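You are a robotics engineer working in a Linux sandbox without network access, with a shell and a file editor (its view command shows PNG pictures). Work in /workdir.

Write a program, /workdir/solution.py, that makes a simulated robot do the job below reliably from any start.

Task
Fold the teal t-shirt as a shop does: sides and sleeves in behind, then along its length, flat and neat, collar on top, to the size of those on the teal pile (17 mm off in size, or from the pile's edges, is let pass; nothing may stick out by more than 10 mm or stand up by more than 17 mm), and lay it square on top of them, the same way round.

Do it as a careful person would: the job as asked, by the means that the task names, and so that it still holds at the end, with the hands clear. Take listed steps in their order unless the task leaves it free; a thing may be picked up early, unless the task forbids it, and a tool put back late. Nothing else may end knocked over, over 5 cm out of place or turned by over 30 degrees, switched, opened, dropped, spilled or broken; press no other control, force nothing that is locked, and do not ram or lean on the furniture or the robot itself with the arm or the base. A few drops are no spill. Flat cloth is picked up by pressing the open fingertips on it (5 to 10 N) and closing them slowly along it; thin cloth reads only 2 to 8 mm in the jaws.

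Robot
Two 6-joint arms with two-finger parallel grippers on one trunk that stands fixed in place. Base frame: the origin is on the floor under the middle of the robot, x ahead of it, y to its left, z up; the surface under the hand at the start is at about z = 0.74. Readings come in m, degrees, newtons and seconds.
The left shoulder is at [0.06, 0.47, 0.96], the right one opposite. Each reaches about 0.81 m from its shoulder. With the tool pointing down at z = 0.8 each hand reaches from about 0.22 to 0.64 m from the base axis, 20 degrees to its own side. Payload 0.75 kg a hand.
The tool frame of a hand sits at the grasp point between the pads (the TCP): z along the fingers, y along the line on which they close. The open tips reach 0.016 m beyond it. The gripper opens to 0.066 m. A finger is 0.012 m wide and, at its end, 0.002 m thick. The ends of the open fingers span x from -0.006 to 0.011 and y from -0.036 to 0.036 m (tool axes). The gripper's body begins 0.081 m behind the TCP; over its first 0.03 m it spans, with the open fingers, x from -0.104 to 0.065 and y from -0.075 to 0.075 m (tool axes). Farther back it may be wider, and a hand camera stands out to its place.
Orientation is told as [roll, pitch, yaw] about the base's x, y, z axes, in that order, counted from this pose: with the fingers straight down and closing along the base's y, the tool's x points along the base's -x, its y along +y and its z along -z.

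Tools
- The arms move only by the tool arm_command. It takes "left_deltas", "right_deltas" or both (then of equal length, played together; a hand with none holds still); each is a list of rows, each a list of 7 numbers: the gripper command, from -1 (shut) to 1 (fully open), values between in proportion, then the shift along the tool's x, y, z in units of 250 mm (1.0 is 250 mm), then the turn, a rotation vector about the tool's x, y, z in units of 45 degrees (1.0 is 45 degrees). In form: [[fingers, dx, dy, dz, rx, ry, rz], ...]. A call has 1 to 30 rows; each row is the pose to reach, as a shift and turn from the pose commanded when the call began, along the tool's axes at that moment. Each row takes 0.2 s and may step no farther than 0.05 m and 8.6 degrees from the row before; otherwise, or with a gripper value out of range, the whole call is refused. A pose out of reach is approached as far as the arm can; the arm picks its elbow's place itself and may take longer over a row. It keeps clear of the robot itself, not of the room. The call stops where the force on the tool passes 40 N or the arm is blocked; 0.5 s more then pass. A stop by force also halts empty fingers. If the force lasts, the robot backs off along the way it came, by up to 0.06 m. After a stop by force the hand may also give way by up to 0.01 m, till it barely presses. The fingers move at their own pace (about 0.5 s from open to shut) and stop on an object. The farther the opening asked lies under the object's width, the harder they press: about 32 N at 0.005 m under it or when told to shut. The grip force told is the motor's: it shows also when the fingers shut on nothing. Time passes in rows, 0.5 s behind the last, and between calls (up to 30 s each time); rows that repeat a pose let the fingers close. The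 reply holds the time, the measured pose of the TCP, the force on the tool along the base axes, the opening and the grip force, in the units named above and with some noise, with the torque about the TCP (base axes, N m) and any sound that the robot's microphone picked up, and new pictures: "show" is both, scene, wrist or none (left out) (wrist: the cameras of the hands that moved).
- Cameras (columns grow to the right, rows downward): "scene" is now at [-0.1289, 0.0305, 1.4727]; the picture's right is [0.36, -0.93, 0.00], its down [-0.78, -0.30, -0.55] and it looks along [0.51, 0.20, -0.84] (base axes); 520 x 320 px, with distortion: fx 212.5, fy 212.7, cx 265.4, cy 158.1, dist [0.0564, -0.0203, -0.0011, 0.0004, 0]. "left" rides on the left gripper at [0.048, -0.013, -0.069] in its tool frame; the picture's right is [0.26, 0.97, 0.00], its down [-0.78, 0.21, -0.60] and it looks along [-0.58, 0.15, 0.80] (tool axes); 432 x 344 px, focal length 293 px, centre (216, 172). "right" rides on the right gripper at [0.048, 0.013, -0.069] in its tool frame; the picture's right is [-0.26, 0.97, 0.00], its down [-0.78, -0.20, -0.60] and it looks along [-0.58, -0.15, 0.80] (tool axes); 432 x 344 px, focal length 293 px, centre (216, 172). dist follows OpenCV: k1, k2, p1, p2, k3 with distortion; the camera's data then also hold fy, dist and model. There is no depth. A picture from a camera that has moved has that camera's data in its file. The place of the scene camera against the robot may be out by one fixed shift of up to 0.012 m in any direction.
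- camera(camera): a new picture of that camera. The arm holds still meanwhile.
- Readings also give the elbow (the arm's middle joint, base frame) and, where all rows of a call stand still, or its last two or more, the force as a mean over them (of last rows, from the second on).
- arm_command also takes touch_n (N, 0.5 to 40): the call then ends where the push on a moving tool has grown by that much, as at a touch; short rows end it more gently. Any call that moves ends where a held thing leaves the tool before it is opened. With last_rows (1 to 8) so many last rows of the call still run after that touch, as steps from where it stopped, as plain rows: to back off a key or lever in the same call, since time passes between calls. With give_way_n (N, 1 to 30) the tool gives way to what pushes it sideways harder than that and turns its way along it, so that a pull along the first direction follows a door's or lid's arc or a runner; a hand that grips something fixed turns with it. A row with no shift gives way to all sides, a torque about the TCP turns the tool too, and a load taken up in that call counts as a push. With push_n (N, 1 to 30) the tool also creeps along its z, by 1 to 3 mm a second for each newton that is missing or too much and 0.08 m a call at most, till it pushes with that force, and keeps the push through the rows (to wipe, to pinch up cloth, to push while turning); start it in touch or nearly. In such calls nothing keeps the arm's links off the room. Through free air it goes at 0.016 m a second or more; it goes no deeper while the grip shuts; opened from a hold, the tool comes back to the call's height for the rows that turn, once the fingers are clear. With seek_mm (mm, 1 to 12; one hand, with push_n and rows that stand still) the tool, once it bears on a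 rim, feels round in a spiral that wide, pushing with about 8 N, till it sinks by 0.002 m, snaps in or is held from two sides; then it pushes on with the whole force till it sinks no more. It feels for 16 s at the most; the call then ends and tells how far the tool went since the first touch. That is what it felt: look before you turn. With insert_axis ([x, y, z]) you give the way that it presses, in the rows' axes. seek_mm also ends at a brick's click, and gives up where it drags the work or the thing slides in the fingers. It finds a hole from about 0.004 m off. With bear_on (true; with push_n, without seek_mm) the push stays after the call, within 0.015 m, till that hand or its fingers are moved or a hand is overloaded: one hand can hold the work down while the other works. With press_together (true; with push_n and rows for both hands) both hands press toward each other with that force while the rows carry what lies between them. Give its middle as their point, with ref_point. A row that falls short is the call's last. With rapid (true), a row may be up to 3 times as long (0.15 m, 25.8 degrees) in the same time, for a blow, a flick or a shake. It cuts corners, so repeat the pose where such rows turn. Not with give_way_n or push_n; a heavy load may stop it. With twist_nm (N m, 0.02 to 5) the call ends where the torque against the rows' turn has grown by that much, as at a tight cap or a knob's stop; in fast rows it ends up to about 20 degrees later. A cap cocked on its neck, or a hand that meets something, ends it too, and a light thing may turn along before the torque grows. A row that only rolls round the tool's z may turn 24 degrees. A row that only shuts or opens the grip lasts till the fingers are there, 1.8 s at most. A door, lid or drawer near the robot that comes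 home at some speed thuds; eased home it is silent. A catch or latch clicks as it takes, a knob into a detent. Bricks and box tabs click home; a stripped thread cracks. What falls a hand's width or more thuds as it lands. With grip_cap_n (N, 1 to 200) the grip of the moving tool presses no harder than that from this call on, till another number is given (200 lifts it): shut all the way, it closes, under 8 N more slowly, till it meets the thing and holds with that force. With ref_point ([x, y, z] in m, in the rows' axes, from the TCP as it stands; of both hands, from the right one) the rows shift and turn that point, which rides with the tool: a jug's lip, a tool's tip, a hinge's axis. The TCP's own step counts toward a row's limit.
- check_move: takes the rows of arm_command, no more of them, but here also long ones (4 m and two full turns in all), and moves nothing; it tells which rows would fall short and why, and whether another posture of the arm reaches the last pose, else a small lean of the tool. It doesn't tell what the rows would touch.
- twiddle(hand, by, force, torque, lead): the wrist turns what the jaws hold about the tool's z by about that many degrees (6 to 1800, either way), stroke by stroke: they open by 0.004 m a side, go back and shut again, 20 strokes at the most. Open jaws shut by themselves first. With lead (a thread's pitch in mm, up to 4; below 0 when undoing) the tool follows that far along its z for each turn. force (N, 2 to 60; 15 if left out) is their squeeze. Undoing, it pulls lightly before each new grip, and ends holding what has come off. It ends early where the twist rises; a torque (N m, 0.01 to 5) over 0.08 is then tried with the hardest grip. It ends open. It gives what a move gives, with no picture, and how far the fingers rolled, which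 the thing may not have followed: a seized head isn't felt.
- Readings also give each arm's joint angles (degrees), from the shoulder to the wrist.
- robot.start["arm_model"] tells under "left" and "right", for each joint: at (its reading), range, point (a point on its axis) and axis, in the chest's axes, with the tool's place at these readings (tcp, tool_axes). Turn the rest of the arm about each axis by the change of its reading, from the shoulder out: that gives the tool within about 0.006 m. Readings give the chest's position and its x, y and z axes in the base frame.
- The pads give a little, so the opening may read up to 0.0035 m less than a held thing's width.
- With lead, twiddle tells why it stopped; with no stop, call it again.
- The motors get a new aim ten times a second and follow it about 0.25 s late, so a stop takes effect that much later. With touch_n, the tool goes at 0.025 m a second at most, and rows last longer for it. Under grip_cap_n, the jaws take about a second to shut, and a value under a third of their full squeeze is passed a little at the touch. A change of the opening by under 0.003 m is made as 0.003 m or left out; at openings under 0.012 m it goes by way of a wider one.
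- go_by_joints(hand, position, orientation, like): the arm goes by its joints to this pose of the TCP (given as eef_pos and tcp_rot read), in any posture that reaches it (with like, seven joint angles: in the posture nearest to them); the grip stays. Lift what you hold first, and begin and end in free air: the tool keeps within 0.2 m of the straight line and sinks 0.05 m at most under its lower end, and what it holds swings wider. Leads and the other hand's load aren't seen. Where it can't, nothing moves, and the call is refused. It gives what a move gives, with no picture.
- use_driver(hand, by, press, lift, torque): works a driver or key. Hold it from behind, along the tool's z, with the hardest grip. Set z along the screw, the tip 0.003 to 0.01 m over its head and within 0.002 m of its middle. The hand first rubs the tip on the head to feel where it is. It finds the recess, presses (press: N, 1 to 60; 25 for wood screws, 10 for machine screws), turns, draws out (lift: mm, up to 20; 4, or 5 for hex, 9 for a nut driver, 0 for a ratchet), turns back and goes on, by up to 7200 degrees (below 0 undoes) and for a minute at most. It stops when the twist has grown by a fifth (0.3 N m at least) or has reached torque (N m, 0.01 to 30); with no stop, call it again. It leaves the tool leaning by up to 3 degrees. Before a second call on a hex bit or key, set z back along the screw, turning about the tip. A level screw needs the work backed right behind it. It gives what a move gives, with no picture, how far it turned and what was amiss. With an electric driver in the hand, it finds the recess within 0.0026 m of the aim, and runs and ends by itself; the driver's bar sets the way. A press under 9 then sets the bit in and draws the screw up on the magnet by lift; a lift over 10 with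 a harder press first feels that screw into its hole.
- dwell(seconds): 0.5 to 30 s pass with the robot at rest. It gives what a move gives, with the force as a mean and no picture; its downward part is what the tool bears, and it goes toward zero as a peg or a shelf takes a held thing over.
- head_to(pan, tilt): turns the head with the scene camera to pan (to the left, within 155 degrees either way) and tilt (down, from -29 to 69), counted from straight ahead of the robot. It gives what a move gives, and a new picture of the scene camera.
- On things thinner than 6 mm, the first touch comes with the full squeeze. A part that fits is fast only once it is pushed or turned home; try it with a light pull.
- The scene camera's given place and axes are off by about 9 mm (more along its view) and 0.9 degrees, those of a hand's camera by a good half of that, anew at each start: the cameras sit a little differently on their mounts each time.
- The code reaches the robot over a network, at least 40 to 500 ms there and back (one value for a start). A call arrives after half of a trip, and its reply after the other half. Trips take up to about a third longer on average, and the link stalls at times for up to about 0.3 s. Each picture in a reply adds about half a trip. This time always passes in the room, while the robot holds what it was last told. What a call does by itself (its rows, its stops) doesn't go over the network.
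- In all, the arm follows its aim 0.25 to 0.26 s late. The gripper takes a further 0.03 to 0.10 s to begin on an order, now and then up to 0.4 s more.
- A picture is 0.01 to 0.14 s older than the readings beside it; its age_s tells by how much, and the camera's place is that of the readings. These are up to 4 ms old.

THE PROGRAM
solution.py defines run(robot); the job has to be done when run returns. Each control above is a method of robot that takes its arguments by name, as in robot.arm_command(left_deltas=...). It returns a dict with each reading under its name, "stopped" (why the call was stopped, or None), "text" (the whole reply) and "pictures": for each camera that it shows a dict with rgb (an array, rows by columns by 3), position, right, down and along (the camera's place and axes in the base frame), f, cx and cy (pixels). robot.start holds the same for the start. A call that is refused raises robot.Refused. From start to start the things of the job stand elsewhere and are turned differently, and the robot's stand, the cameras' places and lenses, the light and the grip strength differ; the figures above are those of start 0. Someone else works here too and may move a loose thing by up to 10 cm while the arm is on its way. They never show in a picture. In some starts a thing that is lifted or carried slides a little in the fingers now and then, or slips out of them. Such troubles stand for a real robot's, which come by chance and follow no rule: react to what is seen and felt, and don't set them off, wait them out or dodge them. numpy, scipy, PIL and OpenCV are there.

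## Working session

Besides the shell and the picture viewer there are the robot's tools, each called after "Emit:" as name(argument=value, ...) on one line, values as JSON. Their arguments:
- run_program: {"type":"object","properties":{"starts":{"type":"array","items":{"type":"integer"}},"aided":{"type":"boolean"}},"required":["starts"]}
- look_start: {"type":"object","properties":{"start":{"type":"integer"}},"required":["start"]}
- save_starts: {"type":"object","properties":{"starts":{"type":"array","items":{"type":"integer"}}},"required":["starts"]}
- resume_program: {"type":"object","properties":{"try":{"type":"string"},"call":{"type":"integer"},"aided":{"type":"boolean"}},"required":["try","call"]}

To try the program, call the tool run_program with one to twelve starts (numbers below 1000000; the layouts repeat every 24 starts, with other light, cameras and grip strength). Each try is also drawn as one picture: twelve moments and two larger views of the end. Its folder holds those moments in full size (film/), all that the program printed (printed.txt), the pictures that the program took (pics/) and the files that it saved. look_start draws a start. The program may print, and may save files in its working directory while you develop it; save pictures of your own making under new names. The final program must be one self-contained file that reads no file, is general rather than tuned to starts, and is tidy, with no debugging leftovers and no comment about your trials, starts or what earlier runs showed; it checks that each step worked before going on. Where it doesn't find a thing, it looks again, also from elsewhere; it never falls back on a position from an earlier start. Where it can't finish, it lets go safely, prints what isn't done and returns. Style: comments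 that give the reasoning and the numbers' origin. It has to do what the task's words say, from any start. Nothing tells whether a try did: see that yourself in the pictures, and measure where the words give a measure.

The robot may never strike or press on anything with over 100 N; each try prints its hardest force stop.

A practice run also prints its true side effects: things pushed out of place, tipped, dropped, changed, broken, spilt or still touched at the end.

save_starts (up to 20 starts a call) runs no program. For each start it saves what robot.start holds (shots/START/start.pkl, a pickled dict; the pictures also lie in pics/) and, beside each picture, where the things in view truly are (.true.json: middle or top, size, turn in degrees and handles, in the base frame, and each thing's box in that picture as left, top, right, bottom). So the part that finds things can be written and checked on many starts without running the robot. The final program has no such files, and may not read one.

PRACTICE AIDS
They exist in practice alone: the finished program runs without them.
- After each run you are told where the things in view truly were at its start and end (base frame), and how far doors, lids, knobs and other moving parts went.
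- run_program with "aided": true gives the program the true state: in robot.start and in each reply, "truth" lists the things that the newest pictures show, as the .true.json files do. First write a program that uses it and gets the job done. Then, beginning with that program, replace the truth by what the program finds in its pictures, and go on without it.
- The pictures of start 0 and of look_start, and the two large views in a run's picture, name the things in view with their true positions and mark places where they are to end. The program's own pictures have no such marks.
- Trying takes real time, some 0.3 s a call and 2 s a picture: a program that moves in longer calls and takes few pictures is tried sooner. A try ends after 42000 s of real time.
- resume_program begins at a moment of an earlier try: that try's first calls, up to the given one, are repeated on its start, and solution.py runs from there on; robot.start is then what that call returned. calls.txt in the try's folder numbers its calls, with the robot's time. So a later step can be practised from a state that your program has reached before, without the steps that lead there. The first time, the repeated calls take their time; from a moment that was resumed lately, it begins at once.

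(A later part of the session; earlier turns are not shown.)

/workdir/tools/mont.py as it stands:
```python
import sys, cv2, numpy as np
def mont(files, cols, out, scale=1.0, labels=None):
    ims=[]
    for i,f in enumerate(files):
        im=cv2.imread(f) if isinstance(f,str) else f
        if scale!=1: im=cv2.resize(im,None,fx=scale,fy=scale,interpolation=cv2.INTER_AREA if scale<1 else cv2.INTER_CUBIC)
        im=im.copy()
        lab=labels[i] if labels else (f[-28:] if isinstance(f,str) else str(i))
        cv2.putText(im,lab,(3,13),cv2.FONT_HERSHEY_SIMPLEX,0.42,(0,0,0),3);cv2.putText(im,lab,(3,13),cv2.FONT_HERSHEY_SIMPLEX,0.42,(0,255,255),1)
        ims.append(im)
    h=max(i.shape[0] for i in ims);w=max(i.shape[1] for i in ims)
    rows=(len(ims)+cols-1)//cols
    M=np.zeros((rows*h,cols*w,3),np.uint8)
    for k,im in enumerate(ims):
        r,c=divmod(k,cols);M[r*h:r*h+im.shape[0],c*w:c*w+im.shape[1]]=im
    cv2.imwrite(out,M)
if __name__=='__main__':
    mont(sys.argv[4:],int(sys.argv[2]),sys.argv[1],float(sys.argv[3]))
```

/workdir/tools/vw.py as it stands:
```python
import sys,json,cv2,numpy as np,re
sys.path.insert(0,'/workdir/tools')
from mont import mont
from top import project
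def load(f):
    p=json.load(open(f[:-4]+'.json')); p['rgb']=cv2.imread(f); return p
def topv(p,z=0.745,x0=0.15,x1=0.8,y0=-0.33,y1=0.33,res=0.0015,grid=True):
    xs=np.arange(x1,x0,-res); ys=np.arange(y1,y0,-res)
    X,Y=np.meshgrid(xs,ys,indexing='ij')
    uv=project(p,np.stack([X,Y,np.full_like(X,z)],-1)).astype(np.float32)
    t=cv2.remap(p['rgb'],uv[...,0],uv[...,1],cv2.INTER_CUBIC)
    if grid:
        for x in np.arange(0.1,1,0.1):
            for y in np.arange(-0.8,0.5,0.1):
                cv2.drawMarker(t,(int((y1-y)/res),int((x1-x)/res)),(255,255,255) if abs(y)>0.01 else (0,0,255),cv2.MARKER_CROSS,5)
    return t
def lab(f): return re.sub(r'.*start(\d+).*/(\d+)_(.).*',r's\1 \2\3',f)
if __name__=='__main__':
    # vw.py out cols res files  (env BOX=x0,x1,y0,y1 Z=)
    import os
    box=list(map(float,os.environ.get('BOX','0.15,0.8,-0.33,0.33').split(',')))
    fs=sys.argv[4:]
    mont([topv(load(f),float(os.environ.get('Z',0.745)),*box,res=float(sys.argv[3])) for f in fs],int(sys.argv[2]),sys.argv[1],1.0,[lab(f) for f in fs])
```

View /tmp/a73.png

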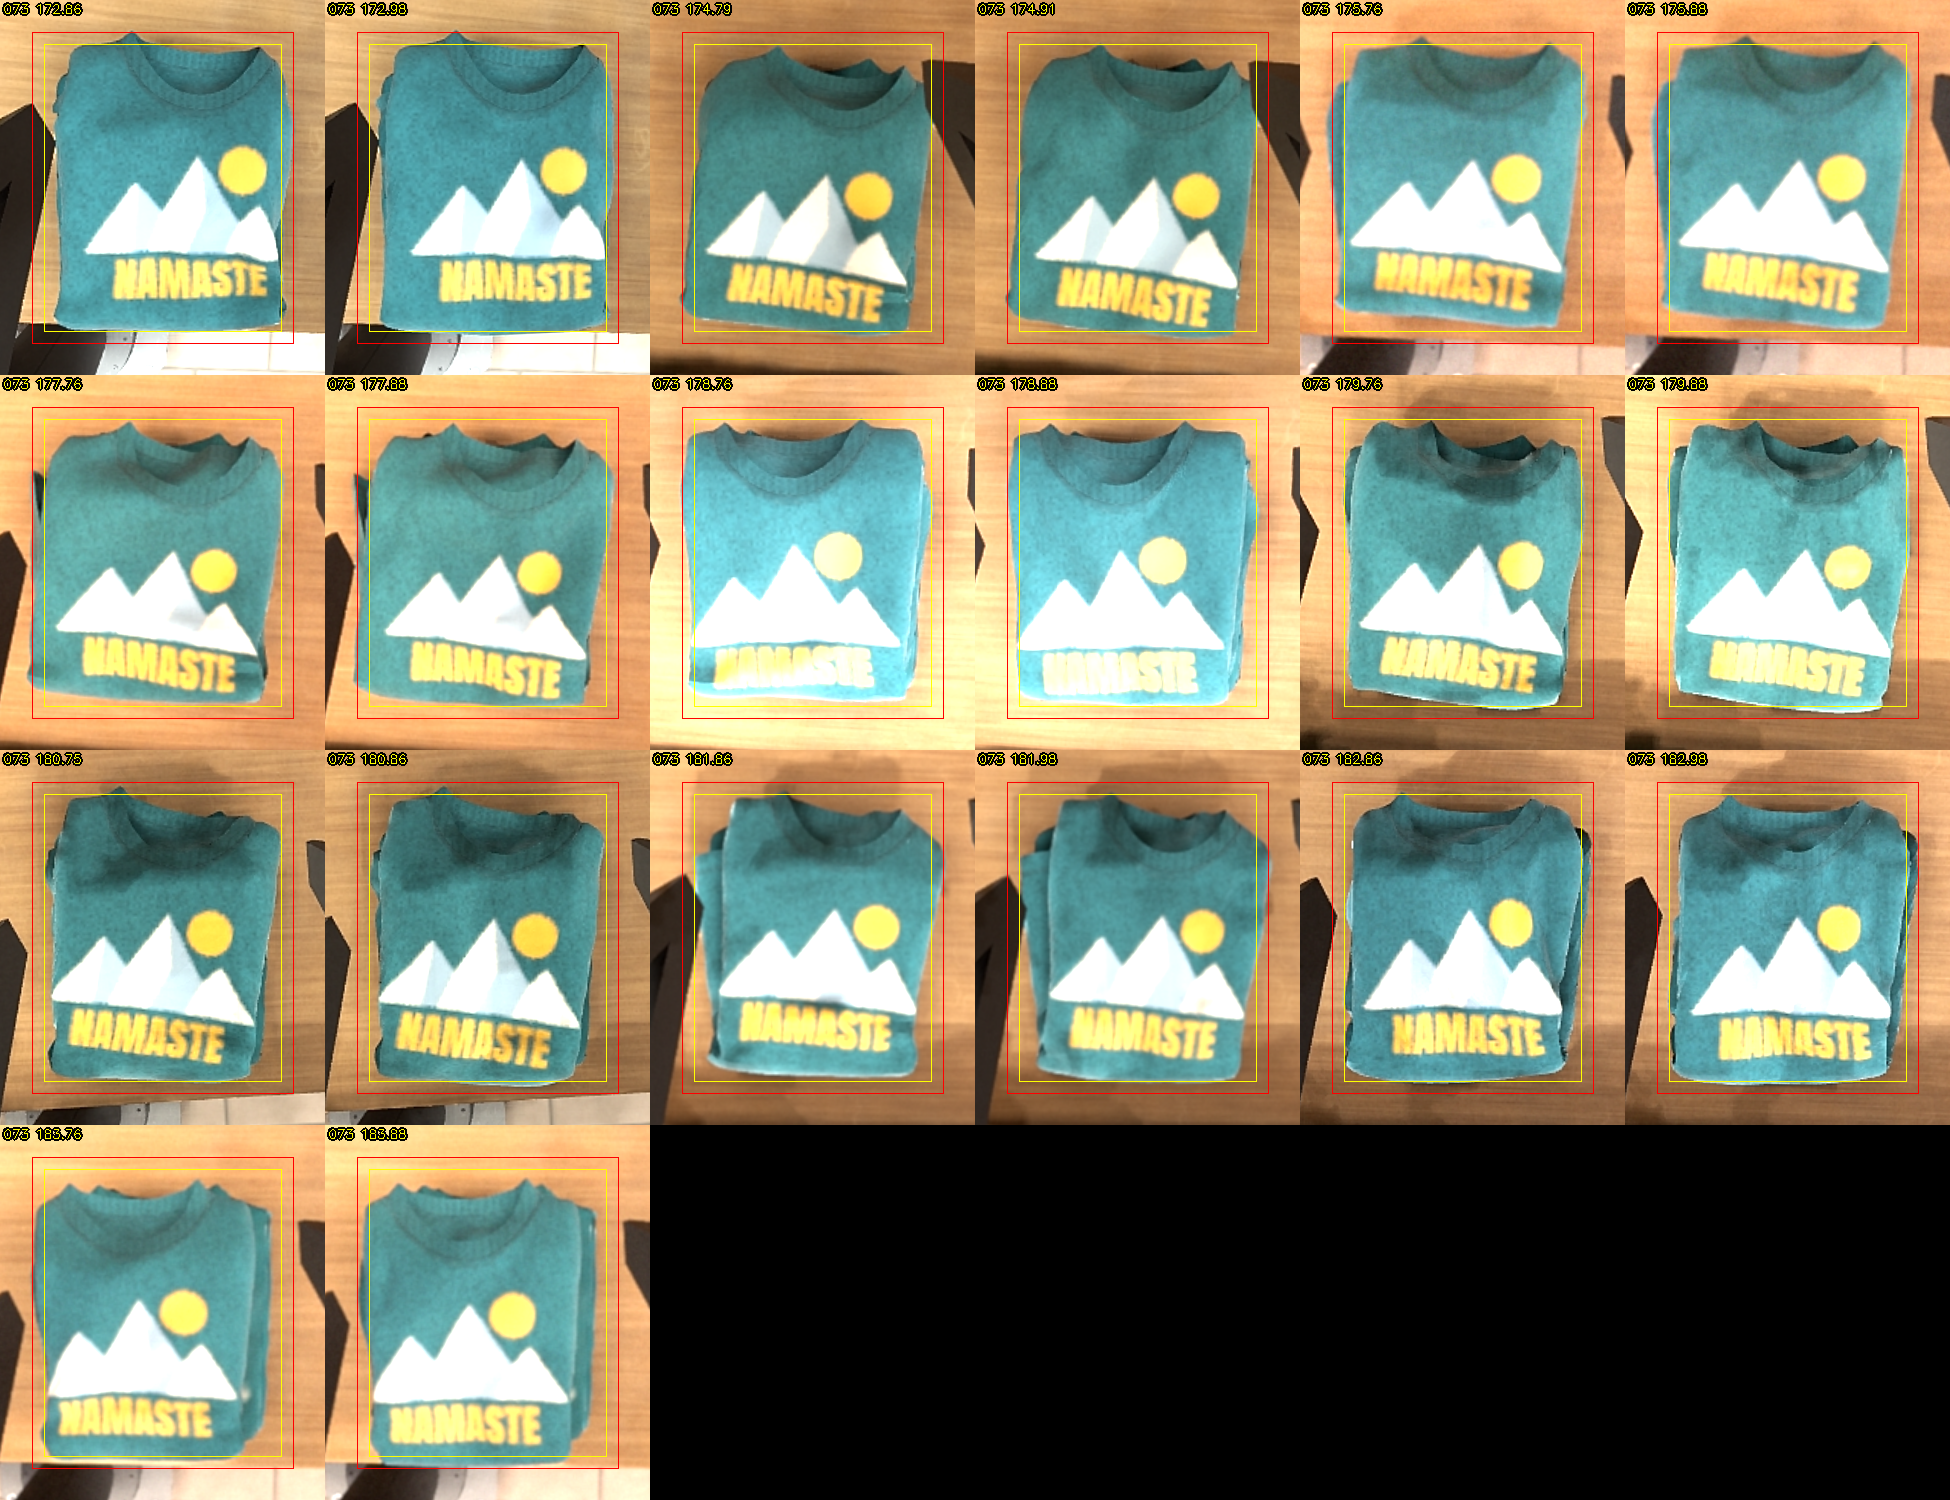

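```bash
cd /workdir && grep -v "^     *\(left\|right\) tip" runs/073_start173/log.txt | cut -c1-200 | head -150; python3 tools/pics.py /tmp/a.png 6 0.9 073 'top:.' 173
```

```text
variant 0
[1] survey.calibrate.stand_back both t=2.6 real=2  
     shirt [[0.336, -0.052, 0.742], [0.368, -0.138, 0.742], [0.4, -0.164, 0.741], [0.352, 0.013, 0.741]] [0.5, -0.083, 0.742] 0.813
[2] survey.calibrate head_to t=4.1 real=3  
     shirt [[0.336, -0.052, 0.742], [0.368, -0.138, 0.742], [0.4, -0.164, 0.741], [0.352, 0.013, 0.741]] [0.5, -0.083, 0.742] 0.813
[3] survey.calibrate both t=7.2 real=6  
     shirt [[0.336, -0.052, 0.742], [0.368, -0.138, 0.742], [0.4, -0.164, 0.741], [0.352, 0.013, 0.741]] [0.5, -0.083, 0.742] 0.813
[4] survey.calibrate both t=9.4 real=8  
     shirt [[0.336, -0.052, 0.742], [0.368, -0.138, 0.742], [0.4, -0.164, 0.741], [0.352, 0.013, 0.741]] [0.5, -0.083, 0.742] 0.813
[5] survey.calibrate both t=11.8 real=10  
     shirt [[0.336, -0.052, 0.742], [0.368, -0.138, 0.742], [0.4, -0.164, 0.741], [0.352, 0.013, 0.741]] [0.5, -0.083, 0.742] 0.813
[6] survey.calibrate both t=14.3 real=12  
     shirt [[0.336, -0.052, 0.742], [0.368, -0.138, 0.742], [0.4, -0.164, 0.741], [0.352, 0.013, 0.741]] [0.5, -0.083, 0.742] 0.813
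[7] survey.calibrate both t=16.9 real=14  
     shirt [[0.336, -0.052, 0.742], [0.368, -0.138, 0.742], [0.4, -0.164, 0.741], [0.352, 0.013, 0.741]] [0.5, -0.083, 0.742] 0.813
[8] survey.calibrate.stand_back both t=20.5 real=17  
     shirt [[0.336, -0.052, 0.742], [0.368, -0.138, 0.742], [0.4, -0.164, 0.741], [0.352, 0.013, 0.741]] [0.5, -0.083, 0.742] 0.813
  > folded -> F(0.395,-0.645,13.8)
HOME F(0.395,-0.645,13.8)
SLABS start [(0.392, -0.641, 13.0), (0.398, -0.644, 15.0), (0.402, -0.635, 12.0)]
  > folded -> F(0.395,-0.645,13.8)
[9] fold_first_side.attempt.spread.pinch both t=24.2 real=20  
     shirt [[0.336, -0.052, 0.742], [0.368, -0.138, 0.742], [0.4, -0.164, 0.741], [0.352, 0.013, 0.741]] [0.5, -0.083, 0.742] 0.813
  > corner_close_up left [0.3142, 0.01] -> [0.3113 0.0045]
  > corner_close_up right [0.4, -0.1811] -> [ 0.3977 -0.1771]
[10] fold_first_side.attempt.spread.pinch both t=26.0 real=29  
     shirt [[0.336, -0.052, 0.742], [0.369, -0.138, 0.742], [0.4, -0.164, 0.741], [0.352, 0.013, 0.741]] [0.5, -0.083, 0.742] 0.812
[11] fold_first_side.attempt.spread.pinch both t=27.1 real=42  
     shirt [[0.336, -0.052, 0.742], [0.37, -0.137, 0.741], [0.4, -0.164, 0.741], [0.352, 0.013, 0.741]] [0.5, -0.083, 0.742] 0.812
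[12] fold_first_side.attempt.spread.pinch! both t=35.8 real=175  
     shirt [[0.335, -0.053, 0.742], [0.371, -0.139, 0.741], [0.398, -0.154, 0.741], [0.335, -0.006, 0.74]] [0.5, -0.083, 0.742] 0.811
[13] fold_first_side.attempt.spread.carry both t=39.7 real=230  
     shirt [[0.431, 0.19, 0.889], [0.399, -0.101, 0.911], [0.466, -0.211, 1.15], [0.44, 0.228, 1.11]] [0.488, 0.0, 1.035] 1.166
[14] fold_first_side.attempt.spread.carry both t=42.0 real=254  
     shirt [[0.456, 0.204, 0.881], [0.451, -0.105, 0.853], [0.463, -0.212, 1.141], [0.437, 0.229, 1.101]] [0.464, 0.0, 1.026] 1.158
[15] fold_first_side.attempt.spread.carry both t=45.8 real=294  
     shirt [[0.625, 0.236, 0.743], [0.594, -0.082, 0.749], [0.293, -0.127, 0.754], [0.406, 0.309, 0.741]] [0.453, 0.057, 0.746] 0.774
[16] fold_first_side.attempt.spread.let_go.stand_back both t=49.8 real=312  
     shirt [[0.622, 0.238, 0.743], [0.593, -0.082, 0.749], [0.312, -0.131, 0.745], [0.409, 0.307, 0.742]] [0.452, 0.057, 0.746] 0.769
  > folded -> F(0.395,-0.645,13.8)
[17] fold_first_side.attempt.pinch_open_side.pinch both t=54.1 real=315  
     shirt [[0.622, 0.238, 0.743], [0.593, -0.082, 0.749], [0.312, -0.131, 0.745], [0.409, 0.307, 0.742]] [0.452, 0.057, 0.746] 0.769
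  > corner_close_up left [0.295, -0.1445] -> [ 0.2921 -0.1445]
  > corner_close_up right [0.602, -0.0792] -> [ 0.5998 -0.0797]
[18] fold_first_side.attempt.pinch_open_side.pinch both t=55.4 real=318  
     shirt [[0.622, 0.238, 0.743], [0.593, -0.082, 0.749], [0.31, -0.132, 0.741], [0.409, 0.307, 0.742]] [0.452, 0.057, 0.746] 0.769
[19] fold_first_side.attempt.pinch_open_side.pinch both t=56.5 real=327  
     shirt [[0.622, 0.238, 0.743], [0.592, -0.083, 0.748], [0.31, -0.133, 0.741], [0.409, 0.307, 0.742]] [0.452, 0.057, 0.746] 0.769
[20] fold_first_side.attempt.pinch_open_side.pinch! both t=64.7 real=429  
     shirt [[0.624, 0.228, 0.743], [0.594, -0.072, 0.748], [0.306, -0.149, 0.74], [0.415, 0.293, 0.744]] [0.457, 0.039, 0.746] 0.768
[21] fold_first_side.attempt.pinch_open_side.carry both t=67.6 real=465  
     shirt [[0.673, 0.061, 0.742], [0.565, -0.143, 0.896], [0.316, 0.026, 0.953], [0.5, 0.197, 0.744]] [0.467, -0.016, 0.812] 0.975
[22] fold_first_side.lay_crosswise.carry both t=70.6 real=496  
     shirt [[0.521, -0.135, 0.857], [0.503, -0.129, 1.142], [0.501, 0.136, 1.237], [0.498, 0.17, 0.783]] [0.51, 0.131, 1.002] 1.253
[23] fold_first_side.lay_crosswise.carry both t=75.5 real=536  
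     shirt [[0.512, -0.141, 0.861], [0.503, -0.128, 1.146], [0.504, 0.138, 1.238], [0.498, 0.167, 0.78]] [0.51, 0.12, 1.002] 1.254
[24] fold_first_side.lay_crosswise.carry both t=77.7 real=560  
     shirt [[0.727, -0.154, 0.824], [0.692, -0.131, 1.104], [0.699, 0.137, 1.191], [0.746, 0.147, 0.741]] [0.724, 0.117, 0.95] 1.205
[25] fold_first_side.lay_crosswise.carry both t=81.4 real=595  
     shirt [[0.496, -0.149, 0.742], [0.277, -0.153, 0.849], [0.249, 0.162, 0.914], [0.572, 0.183, 0.748]] [0.351, 0.15, 0.747] 0.937
[26] fold_first_side.fold_near_side.carry both t=84.6 real=632  
     shirt [[0.505, -0.155, 0.742], [0.31, -0.154, 0.747], [0.389, 0.156, 0.746], [0.57, 0.182, 0.749]] [0.357, 0.15, 0.745] 0.786
[27] fold_first_side.fold_near_side.let_go.stand_back both t=89.9 real=666  
     shirt [[0.504, -0.156, 0.742], [0.33, -0.144, 0.766], [0.414, 0.161, 0.747], [0.572, 0.183, 0.748]] [0.356, 0.151, 0.746] 0.784
  > body_frame -> F(0.351,0.223,-90.8) 0.3841
[28] fold_first_side.smooth.press both t=93.3 real=670  
     shirt [[0.504, -0.156, 0.742], [0.33, -0.144, 0.766], [0.415, 0.161, 0.748], [0.572, 0.183, 0.748]] [0.356, 0.151, 0.745] 0.784
[29] fold_first_side.smooth.press! both t=98.2 real=721  
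     shirt [[0.526, -0.08, 0.742], [0.359, -0.047, 0.758], [0.425, 0.267, 0.749], [0.585, 0.246, 0.748]] [0.372, 0.265, 0.744] 0.784
[30] fold_first_side.smooth.press.stand_back both t=102.3 real=746  
     shirt [[0.526, -0.089, 0.742], [0.361, -0.051, 0.757], [0.428, 0.253, 0.745], [0.586, 0.249, 0.748]] [0.371, 0.247, 0.746] 0.786
  > body_frame -> F(0.347,0.306,-87.0) 0.4087
  > half_folded -> False
  > folded -> F(0.395,-0.646,13.7)
[31] fold_first_side.attempt.pinch both t=106.2 real=748  
     shirt [[0.526, -0.089, 0.742], [0.361, -0.051, 0.757], [0.428, 0.253, 0.745], [0.586, 0.249, 0.748]] [0.371, 0.247, 0.746] 0.786
  > corner_close_up left [0.5988, 0.244] -> [0.5957 0.24  ]
  > corner_close_up right [0.528, -0.086] -> [ 0.5225 -0.0881]
[32] fold_first_side.attempt.pinch both t=108.0 real=749  
     shirt [[0.526, -0.089, 0.742], [0.361, -0.051, 0.757], [0.428, 0.253, 0.745], [0.586, 0.249, 0.748]] [0.371, 0.247, 0.746] 0.786
[33] fold_first_side.attempt.pinch both t=109.1 real=752  
     shirt [[0.526, -0.089, 0.742], [0.361, -0.051, 0.757], [0.428, 0.253, 0.745], [0.586, 0.249, 0.748]] [0.371, 0.247, 0.746] 0.786
[34] fold_first_side.attempt.pinch! both t=113.0 real=781  
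     shirt [[0.518, -0.082, 0.741], [0.374, -0.052, 0.757], [0.43, 0.253, 0.745], [0.585, 0.25, 0.742]] [0.372, 0.246, 0.746] 0.787
[35] fold_first_side.carry both t=115.1 real=802  
     shirt [[0.486, -0.082, 0.84], [0.379, -0.055, 0.758], [0.437, 0.248, 0.747], [0.554, 0.252, 0.845]] [0.379, 0.242, 0.746] 0.855
[36] fold_first_side.lay_crosswise.carry both t=118.0 real=829  
     shirt [[0.502, -0.129, 1.151], [0.473, -0.138, 0.859], [0.511, 0.152, 0.762], [0.495, 0.156, 1.242]] [0.463, 0.175, 0.991] 1.254
[37] fold_first_side.lay_crosswise.carry both t=122.9 real=863  
     shirt [[0.503, -0.129, 1.154], [0.491, -0.144, 0.861], [0.507, 0.145, 0.762], [0.496, 0.155, 1.243]] [0.461, 0.157, 0.991] 1.256
[38] fold_first_side.lay_crosswise.carry both t=125.1 real=878  
     shirt [[0.691, -0.131, 1.114], [0.704, -0.149, 0.821], [0.709, 0.145, 0.751], [0.692, 0.156, 1.195]] [0.679, 0.165, 0.942] 1.208
[39] fold_first_side.lay_crosswise.carry both t=128.9 real=910  
     shirt [[0.282, -0.153, 0.858], [0.498, -0.168, 0.743], [0.53, 0.125, 0.748], [0.247, 0.18, 0.928]] [0.383, 0.193, 0.742] 0.932
[40] fold_first_side.fold_near_side.carry both t=132.2 real=940  
     shirt [[0.325, -0.165, 0.753], [0.5, -0.17, 0.743], [0.53, 0.125, 0.748], [0.431, 0.165, 0.753]] [0.384, 0.195, 0.742] 0.782
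[41] fold_first_side.fold_near_side.let_go.stand_back both t=137.8 real=967  
     shirt [[0.332, -0.166, 0.748], [0.501, -0.171, 0.743], [0.53, 0.125, 0.748], [0.434, 0.164, 0.755]] [0.384, 0.195, 0.742] 0.78
  > body_frame -> F(0.397,0.240,-96.6) 0.4203
[42] fold_first_side.smooth.press both t=141.2 real=970  
     shirt [[0.332, -0.166, 0.748], [0.501, -0.171, 0.743], [0.53, 0.125, 0.748], [0.434, 0.164, 0.755]] [0.384, 0.195, 0.742] 0.78
[43] fold_first_side.smooth.press! both t=145.8 real=1012  
     shirt [[0.351, -0.084, 0.748], [0.518, -0.079, 0.745], [0.514, 0.221, 0.748], [0.424, 0.26, 0.753]] [0.365, 0.305, 0.741] 0.779
[44] fold_first_side.smooth.press.stand_back both t=150.4 real=1029  
     shirt [[0.349, -0.09, 0.747], [0.519, -0.087, 0.743], [0.515, 0.215, 0.748], [0.42, 0.243, 0.753]] [0.362, 0.286, 0.742] 0.779
  > body_frame -> F(0.375,0.321,-91.3) 0.4206
  > half_folded -> False
  > folded -> F(0.395,-0.645,13.8)
[45] fold_first_side.attempt.pinch both t=154.4 real=1032  
     shirt [[0.349, -0.09, 0.747], [0.519, -0.087, 0.743], [0.515, 0.215, 0.748], [0.42, 0.243, 0.753]] [0.362, 0.286, 0.742] 0.779
  > corner_close_up left [0.5624, 0.2558] -> [0.5542 0.2428]
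  > corner_close_up right [0.5276, -0.0872] -> [ 0.5175 -0.0875]
[46] fold_first_side.attempt.pinch both t=156.4 real=1037  
     shirt [[0.349, -0.09, 0.747], [0.519, -0.087, 0.743], [0.515, 0.215, 0.748], [0.42, 0.243, 0.753]] [0.362, 0.286, 0.742] 0.779
[47] fold_first_side.attempt.pinch both t=157.5 real=1043  
     shirt [[0.349, -0.09, 0.747], [0.519, -0.087, 0.743], [0.515, 0.215, 0.748], [0.42, 0.243, 0.753]] [0.362, 0.286, 0.742] 0.779
[48] fold_first_side.attempt.pinch! both t=160.9 real=1072 stopped in row 7 (left hand): the held thing left the tool; the commanded pose is now the measured one 
     shirt [[0.362, -0.092, 0.747], [0.515, -0.082, 0.744], [0.527, 0.218, 0.748], [0.423, 0.245, 0.753]] [0.369, 0.284, 0.742] 0.779
[49] fold_first_side.attempt.pinch left t=162.6 real=1087  
     shirt [[0.362, -0.092, 0.747], [0.515, -0.082, 0.744], [0.526, 0.221, 0.75], [0.423, 0.245, 0.753]] [0.369, 0.285, 0.742] 0.783
[50] fold_first_side.attempt.pinch left t=164.2 real=1096  
     shirt [[0.362, -0.092, 0.747], [0.515, -0.082, 0.744], [0.528, 0.221, 0.749], [0.423, 0.245, 0.753]] [0.368, 0.285, 0.742] 0.779
  > corner_close_up left [0.5542, 0.2428] -> [0.5661 0.2361]
[51] fold_first_side.attempt.pinch left t=166.0 real=1104  
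     shirt [[0.362, -0.092, 0.747], [0.515, -0.082, 0.744], [0.528, 0.221, 0.749], [0.423, 0.245, 0.753]] [0.368, 0.285, 0.742] 0.779
[52] fold_first_side.attempt.pinch left t=167.0 real=1110  
     shirt [[0.362, -0.092, 0.747], [0.515, -0.082, 0.744], [0.528, 0.221, 0.749], [0.423, 0.245, 0.753]] [0.368, 0.285, 0.742] 0.779
[53] fold_first_side.attempt.pinch! left t=171.8 real=1151  
     shirt [[0.363, -0.089, 0.747], [0.515, -0.082, 0.745], [0.538, 0.224, 0.748], [0.429, 0.247, 0.753]] [0.376, 0.286, 0.742] 0.779
[54] fold_first_side.carry both t=173.7 real=1165  
     shirt [[0.383, -0.095, 0.751], [0.483, -0.081, 0.857], [0.546, 0.256, 0.81], [0.441, 0.246, 0.756]] [0.386, 0.283, 0.742] 0.877
[55] fold_first_side.lay_crosswise.carry both t=176.9 real=1188  
     shirt [[0.498, -0.147, 0.885], [0.502, -0.133, 1.169], [0.526, 0.16, 1.224], [0.47, 0.155, 0.82]] [0.522, 0.225, 1.052] 1.252
[56] fold_first_side.lay_crosswise.carry both t=181.8 real=1216  
     shirt [[0.487, -0.153, 0.887], [0.502, -0.134, 1.171], [0.521, 0.158, 1.218], [0.45, 0.149, 0.819]] [0.513, 0.224, 1.048] 1.249
[57] fold_first_side.lay_crosswise.carry both t=184.3 real=1230  
     shirt [[0.672, -0.154, 0.846], [0.687, -0.133, 1.131], [0.716, 0.158, 1.174], [0.651, 0.135, 0.774]] [0.704, 0.223, 1.001] 1.205
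[58] fold_first_side.lay_crosswise.carry both t=188.1 real=1255  
     shirt [[0.477, -0.153, 0.742], [0.285, -0.152, 0.865], [0.269, 0.182, 0.892], [0.535, 0.119, 0.741]] [0.331, 0.237, 0.752] 0.93
[59] fold_first_side.fold_near_side.carry both t=191.5 real=1279  
     shirt [[0.477, -0.154, 0.742], [0.321, -0.157, 0.761], [0.377, 0.175, 0.757], [0.535, 0.119, 0.741]] [0.336, 0.242, 0.742] 0.781
[60] fold_first_side.fold_near_side.let_go.stand_back both t=196.9 real=1298  
     shirt [[0.477, -0.154, 0.742], [0.34, -0.155, 0.748], [0.375, 0.173, 0.761], [0.535, 0.119, 0.741]] [0.336, 0.242, 0.742] 0.774
  > body_frame -> F(0.348,0.255,-91.5) 0.4205
[61] fold_first_side.smooth.press both t=200.3 real=1302  
     shirt [[0.477, -0.154, 0.742], [0.34, -0.155, 0.748], [0.375, 0.174, 0.76], [0.535, 0.119, 0.741]] [0.337, 0.242, 0.742] 0.773
[62] fold_first_side.smooth.press! both t=204.8 real=1340  
     shirt [[0.506, -0.085, 0.742], [0.365, -0.092, 0.752], [0.39, 0.256, 0.754], [0.54, 0.176, 0.743]] [0.356, 0.33, 0.745] 0.773
[63] fold_first_side.smooth.press.stand_back both t=209.2 real=1358  
     shirt [[0.506, -0.091, 0.742], [0.365, -0.099, 0.748], [0.391, 0.226, 0.759], [0.545, 0.177, 0.741]] [0.352, 0.312, 0.742] 0.772
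```

View /tmp/a.png

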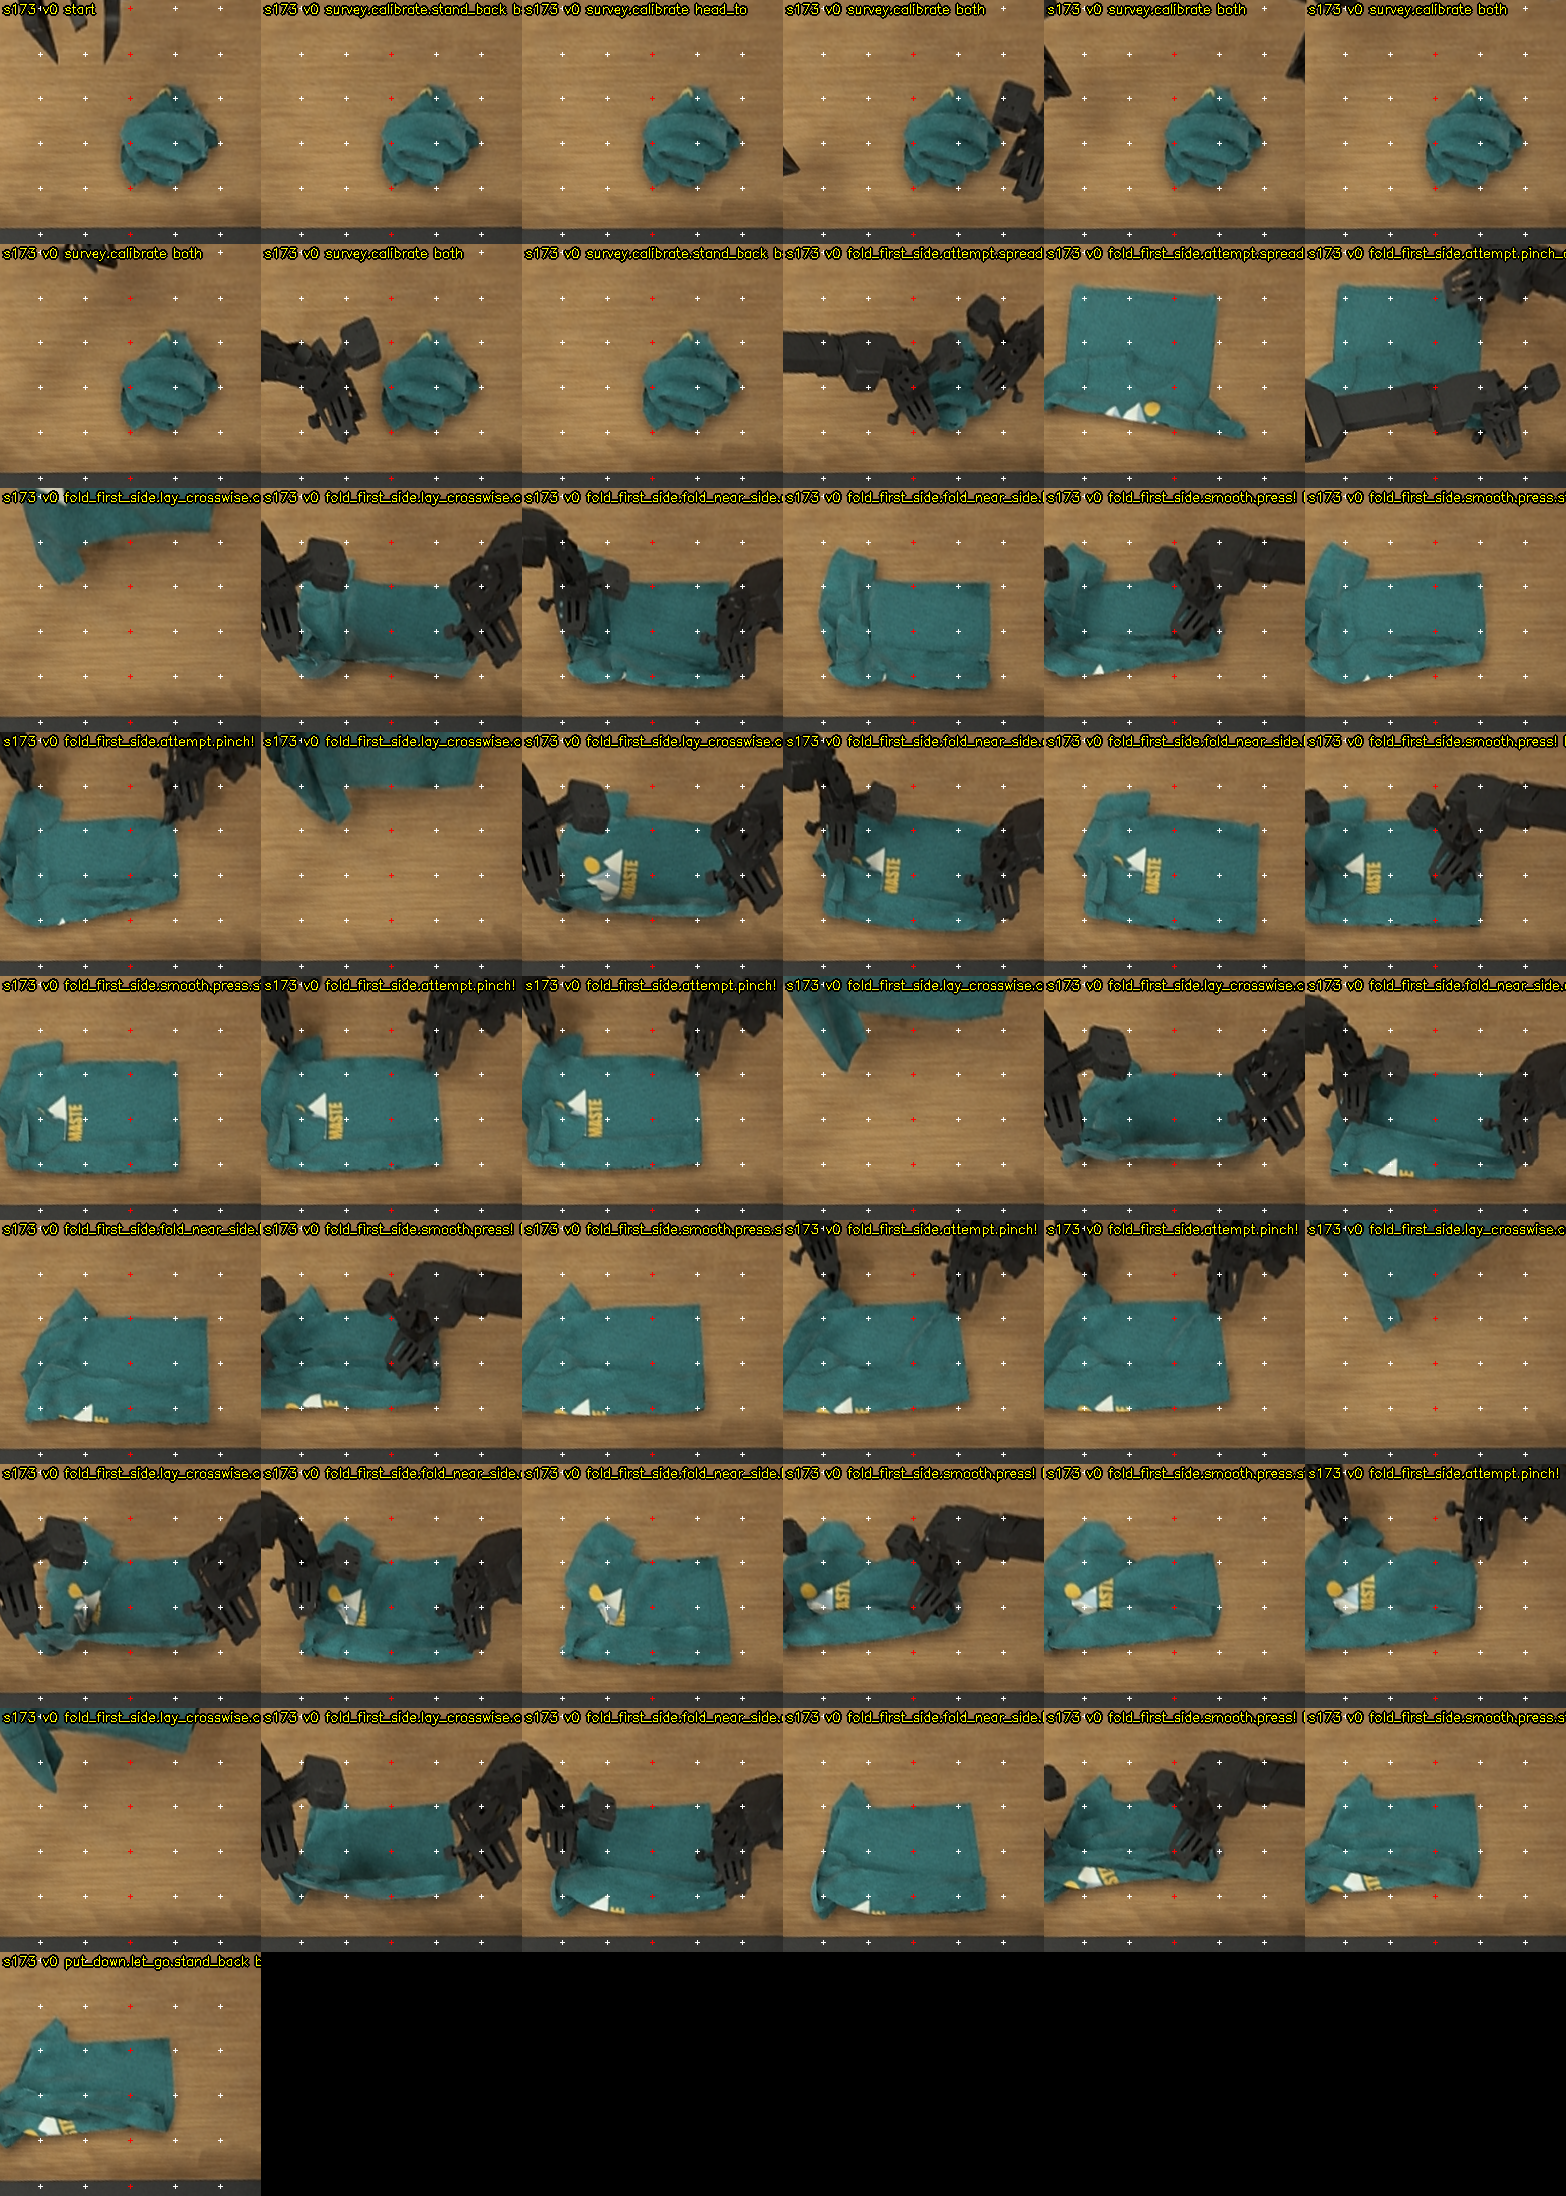

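```bash
cd /workdir && for r in $(ls runs | cut -d_ -f1 | sort -u | tail -16); do for d in runs/${r}_start*; do [ -f $d/log.txt ] && h=$(grep -o "half_folded -> [A-Za-z]*" $d/log.txt | awk '{printf substr($3,1,1)}') && [ -n "$h" ] && echo -n "${d#runs/${r}_start}:$h "; done; echo " <- $r"; done; grep -v "^     shirt" runs/073_start176/log.txt | cut -c1-220 | tail -62
```

```text
 <- 058
 <- 059
 <- 060
 <- 061
 <- 062
 <- 063
 <- 064
 <- 065
 <- 066
 <- 067
 <- 068
 <- 069
 <- 070
 <- 071
 <- 072
172:T 173:FFFFF 174:T 175:T 176:T 177:T 178:T 179:T 180:T 181:T 182:T 183:T  <- 073
     left tip [0.3382, -0.2006, 0.9783] [-28.7, -41.8, -14.4] err [6, 5, -14] F [-1.0, 4.0, -0.5] gap 0.002  
     right tip [0.4614, -0.183, 0.9565] [0.0, 8.1, 39.4] err [-6, -1, -16] F [-0.4, 0.6, -0.5] gap 0.003  
[52] attempt.fold_length.carry both t=145.7 real=908  
     left tip [0.3226, 0.0199, 0.8256] [-3.3, -26.5, -29.3] err [-2, 1, -16] F [2.8, -2.5, -0.1] gap 0.002  
     right tip [0.4566, 0.0091, 0.8197] [13.0, -8.0, 39.1] err [-4, -8, -9] F [-3.1, -4.4, 0.0] gap 0.003  
[53] attempt.fold_length.carry both t=147.1 real=928  
     left tip [0.3231, 0.0698, 0.7831] [-0.4, -25.6, -30.6] err [-1, -1, -4] F [0.4, -0.9, -0.8] gap 0.002  
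     right tip [0.4594, 0.0666, 0.7737] [23.8, -22.4, 38.0] err [-2, -3, -5] F [-0.2, 0.4, 0.4] gap 0.003  
[54] attempt.fold_length.let_go.stand_back both t=152.1 real=959  
     left tip [0.3015, 0.4508, 1.1067] [-1.2, -23.8, -19.5] err [1, 1, -13] F [0.5, -1.3, -1.5] gap 0.0658  
     right tip [0.2987, -0.4529, 1.112] [0.6, -23.9, 19.7] err [-1, -3, -8] F [-0.4, -1.1, -1.0] gap 0.066  
  > rectangle -> F(0.399,0.013,-83.2) 0.2168 0.1919
[55] stage.slide.press both t=155.5 real=964  
     left tip [0.4512, 0.0581, 0.7631] [0.1, -17.5, -48.4] err [4, 3, -7] F [0.7, -0.3, -1.0] gap 0.0  
     right tip [0.351, -0.0337, 0.7709] [17.1, 4.1, -48.4] err [2, -4, 1] F [0.6, 0.3, 0.1] gap 0.0  
[56] stage.slide.press! both t=160.1 real=1031  
     left tip [0.3526, 0.1582, 0.7509] [-19.7, -5.6, 26.2] err [25, -12, -19] F [5.8, -1.8, 13.3] gap 0.0  
     right tip [0.3925, 0.0294, 0.7482] [9.1, -14.8, 23.4] err [0, -1, -22] F [-3.2, -3.4, 3.1] gap 0.0  
[57] stage.slide.press.stand_back both t=163.9 real=1049  
     left tip [0.2956, 0.4478, 1.1101] [0.2, -21.5, -20.4] err [-4, -2, -10] F [0.3, 0.7, -1.4] gap 0.066  
     right tip [0.3011, -0.4499, 1.1085] [0.7, -24.5, 19.7] err [1, 0, -11] F [-0.4, -0.6, -1.6] gap 0.066  
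  > rectangle -> F(0.377,0.091,-18.1) 0.2256 0.1877
[58] g.look_down right t=167.9 real=1052  
     right tip [0.3634, 0.109, 1.0271] [10.7, 34.8, -86.5] err [1, -2, -5] F [-1.7, -4.1, -1.1] gap 0.066  
[59] g.look_down right t=168.7 real=1052  
     right tip [0.3639, 0.1101, 1.031] [10.6, 34.8, -86.7] err [2, -2, -6] F [-1.7, -4.5, -1.2] gap 0.066  
[60] g.stand_back both t=172.4 real=1055  
     left tip [0.2956, 0.4476, 1.1127] [0.3, -21.8, -20.6] err [-4, -2, -7] F [-0.1, -0.3, -0.7] gap 0.066  
     right tip [0.3026, -0.4511, 1.1177] [0.6, -25.4, 19.8] err [3, -1, -2] F [0.9, -0.3, 0.5] gap 0.066  
  > folded -> F(0.315,-0.499,18.9)
[61] fetch_pile.slide.press right t=174.7 real=1056  
     right tip [0.3195, -0.4959, 0.8149] [0.8, -0.6, 19.0] err [5, 3, 1] F [0.0, -0.5, -0.1] gap 0.0  
[62] fetch_pile.slide.press! right t=180.3 real=1063  
     right tip [0.3754, -0.1852, 0.7526] [0.1, 0.4, 19.1] err [0, 0, -61] F [-1.1, -1.9, 0.1] gap 0.0  
[63] fetch_pile.slide.press.stand_back right t=183.5 real=1065  
     right tip [0.295, -0.4482, 1.109] [0.9, -24.6, 19.6] err [-5, 2, -11] F [-0.2, 0.7, -1.5] gap 0.066  
  > folded -> F(0.324,-0.351,24.8)
[64] fetch_pile.slide.press right t=185.6 real=1066  
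     right tip [0.3278, -0.3464, 0.8168] [0.1, -1.1, 24.7] err [3, 4, 3] F [0.8, -0.4, -0.2] gap 0.0  
[65] fetch_pile.slide.press! right t=190.2 real=1071  
     right tip [0.374, -0.1845, 0.7484] [-0.2, -0.1, 24.7] err [-1, 0, -66] F [-1.3, -1.2, -0.2] gap 0.0  
[66] fetch_pile.slide.press.stand_back right t=193.4 real=1073  
     right tip [0.2965, -0.4486, 1.1101] [0.9, -24.7, 19.7] err [-3, 1, -10] F [-0.1, 0.5, -0.9] gap 0.066  
  > folded -> F(0.355,-0.279,7.7)
[67] fetch_pile.slide.press right t=195.7 real=1074  
     right tip [0.3567, -0.2768, 0.8151] [0.4, -0.8, 8.1] err [2, 3, 1] F [0.6, -0.1, 0.6] gap 0.0  
[68] fetch_pile.slide.press! right t=199.4 real=1077  
     right tip [0.3733, -0.185, 0.7486] [0.2, 0.1, 7.7] err [-2, 0, -65] F [-1.3, -1.8, 1.9] gap 0.0  
[69] fetch_pile.slide.press.stand_back right t=202.5 real=1079  
     right tip [0.2974, -0.4479, 1.1102] [0.8, -24.6, 19.6] err [-3, 2, -10] F [-0.9, 0.0, -1.3] gap 0.066  
  > folded -> F(0.355,-0.279,7.9)
[70] fetch_pile.slide.press right t=204.9 real=1080  
     right tip [0.3584, -0.2737, 0.817] [0.5, -1.0, 8.2] err [3, 6, 3] F [0.6, -0.3, 0.1] gap 0.0  
[71] fetch_pile.slide.press! right t=208.5 real=1082  
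     right tip [0.3753, -0.183, 0.7499] [-0.1, 0.1, 8.1] err [0, 2, -64] F [-1.8, -1.8, 0.5] gap 0.0  
[72] fetch_pile.slide.press.stand_back right t=211.7 real=1085  
     right tip [0.2953, -0.4506, 1.1096] [0.8, -24.7, 19.4] err [-5, -1, -10] F [-1.0, 0.2, -1.4] gap 0.066  
  > folded -> F(0.355,-0.279,7.9)
MISHAP fetch_pile the pile does not slide
[73] put_down.let_go.stand_back both t=215.2 real=1087  
     left tip [0.2973, 0.4476, 1.1198] [0.4, -22.5, -20.7] err [-3, -2, 0] F [1.5, 0.6, 1.2] gap 0.066  
     right tip [0.2959, -0.4496, 1.1188] [0.7, -25.5, 19.6] err [-4, 0, -1] F [0.7, 0.0, 0.4] gap 0.0655  
```

```bash
cd /workdir && BOX=0.18,0.75,-0.75,0.0 Z=0.8 python3 tools/pics.py /tmp/a.png 4 0.9 073 'top:stage:-1,top:fetch' 176
```

```text
(no output)
```

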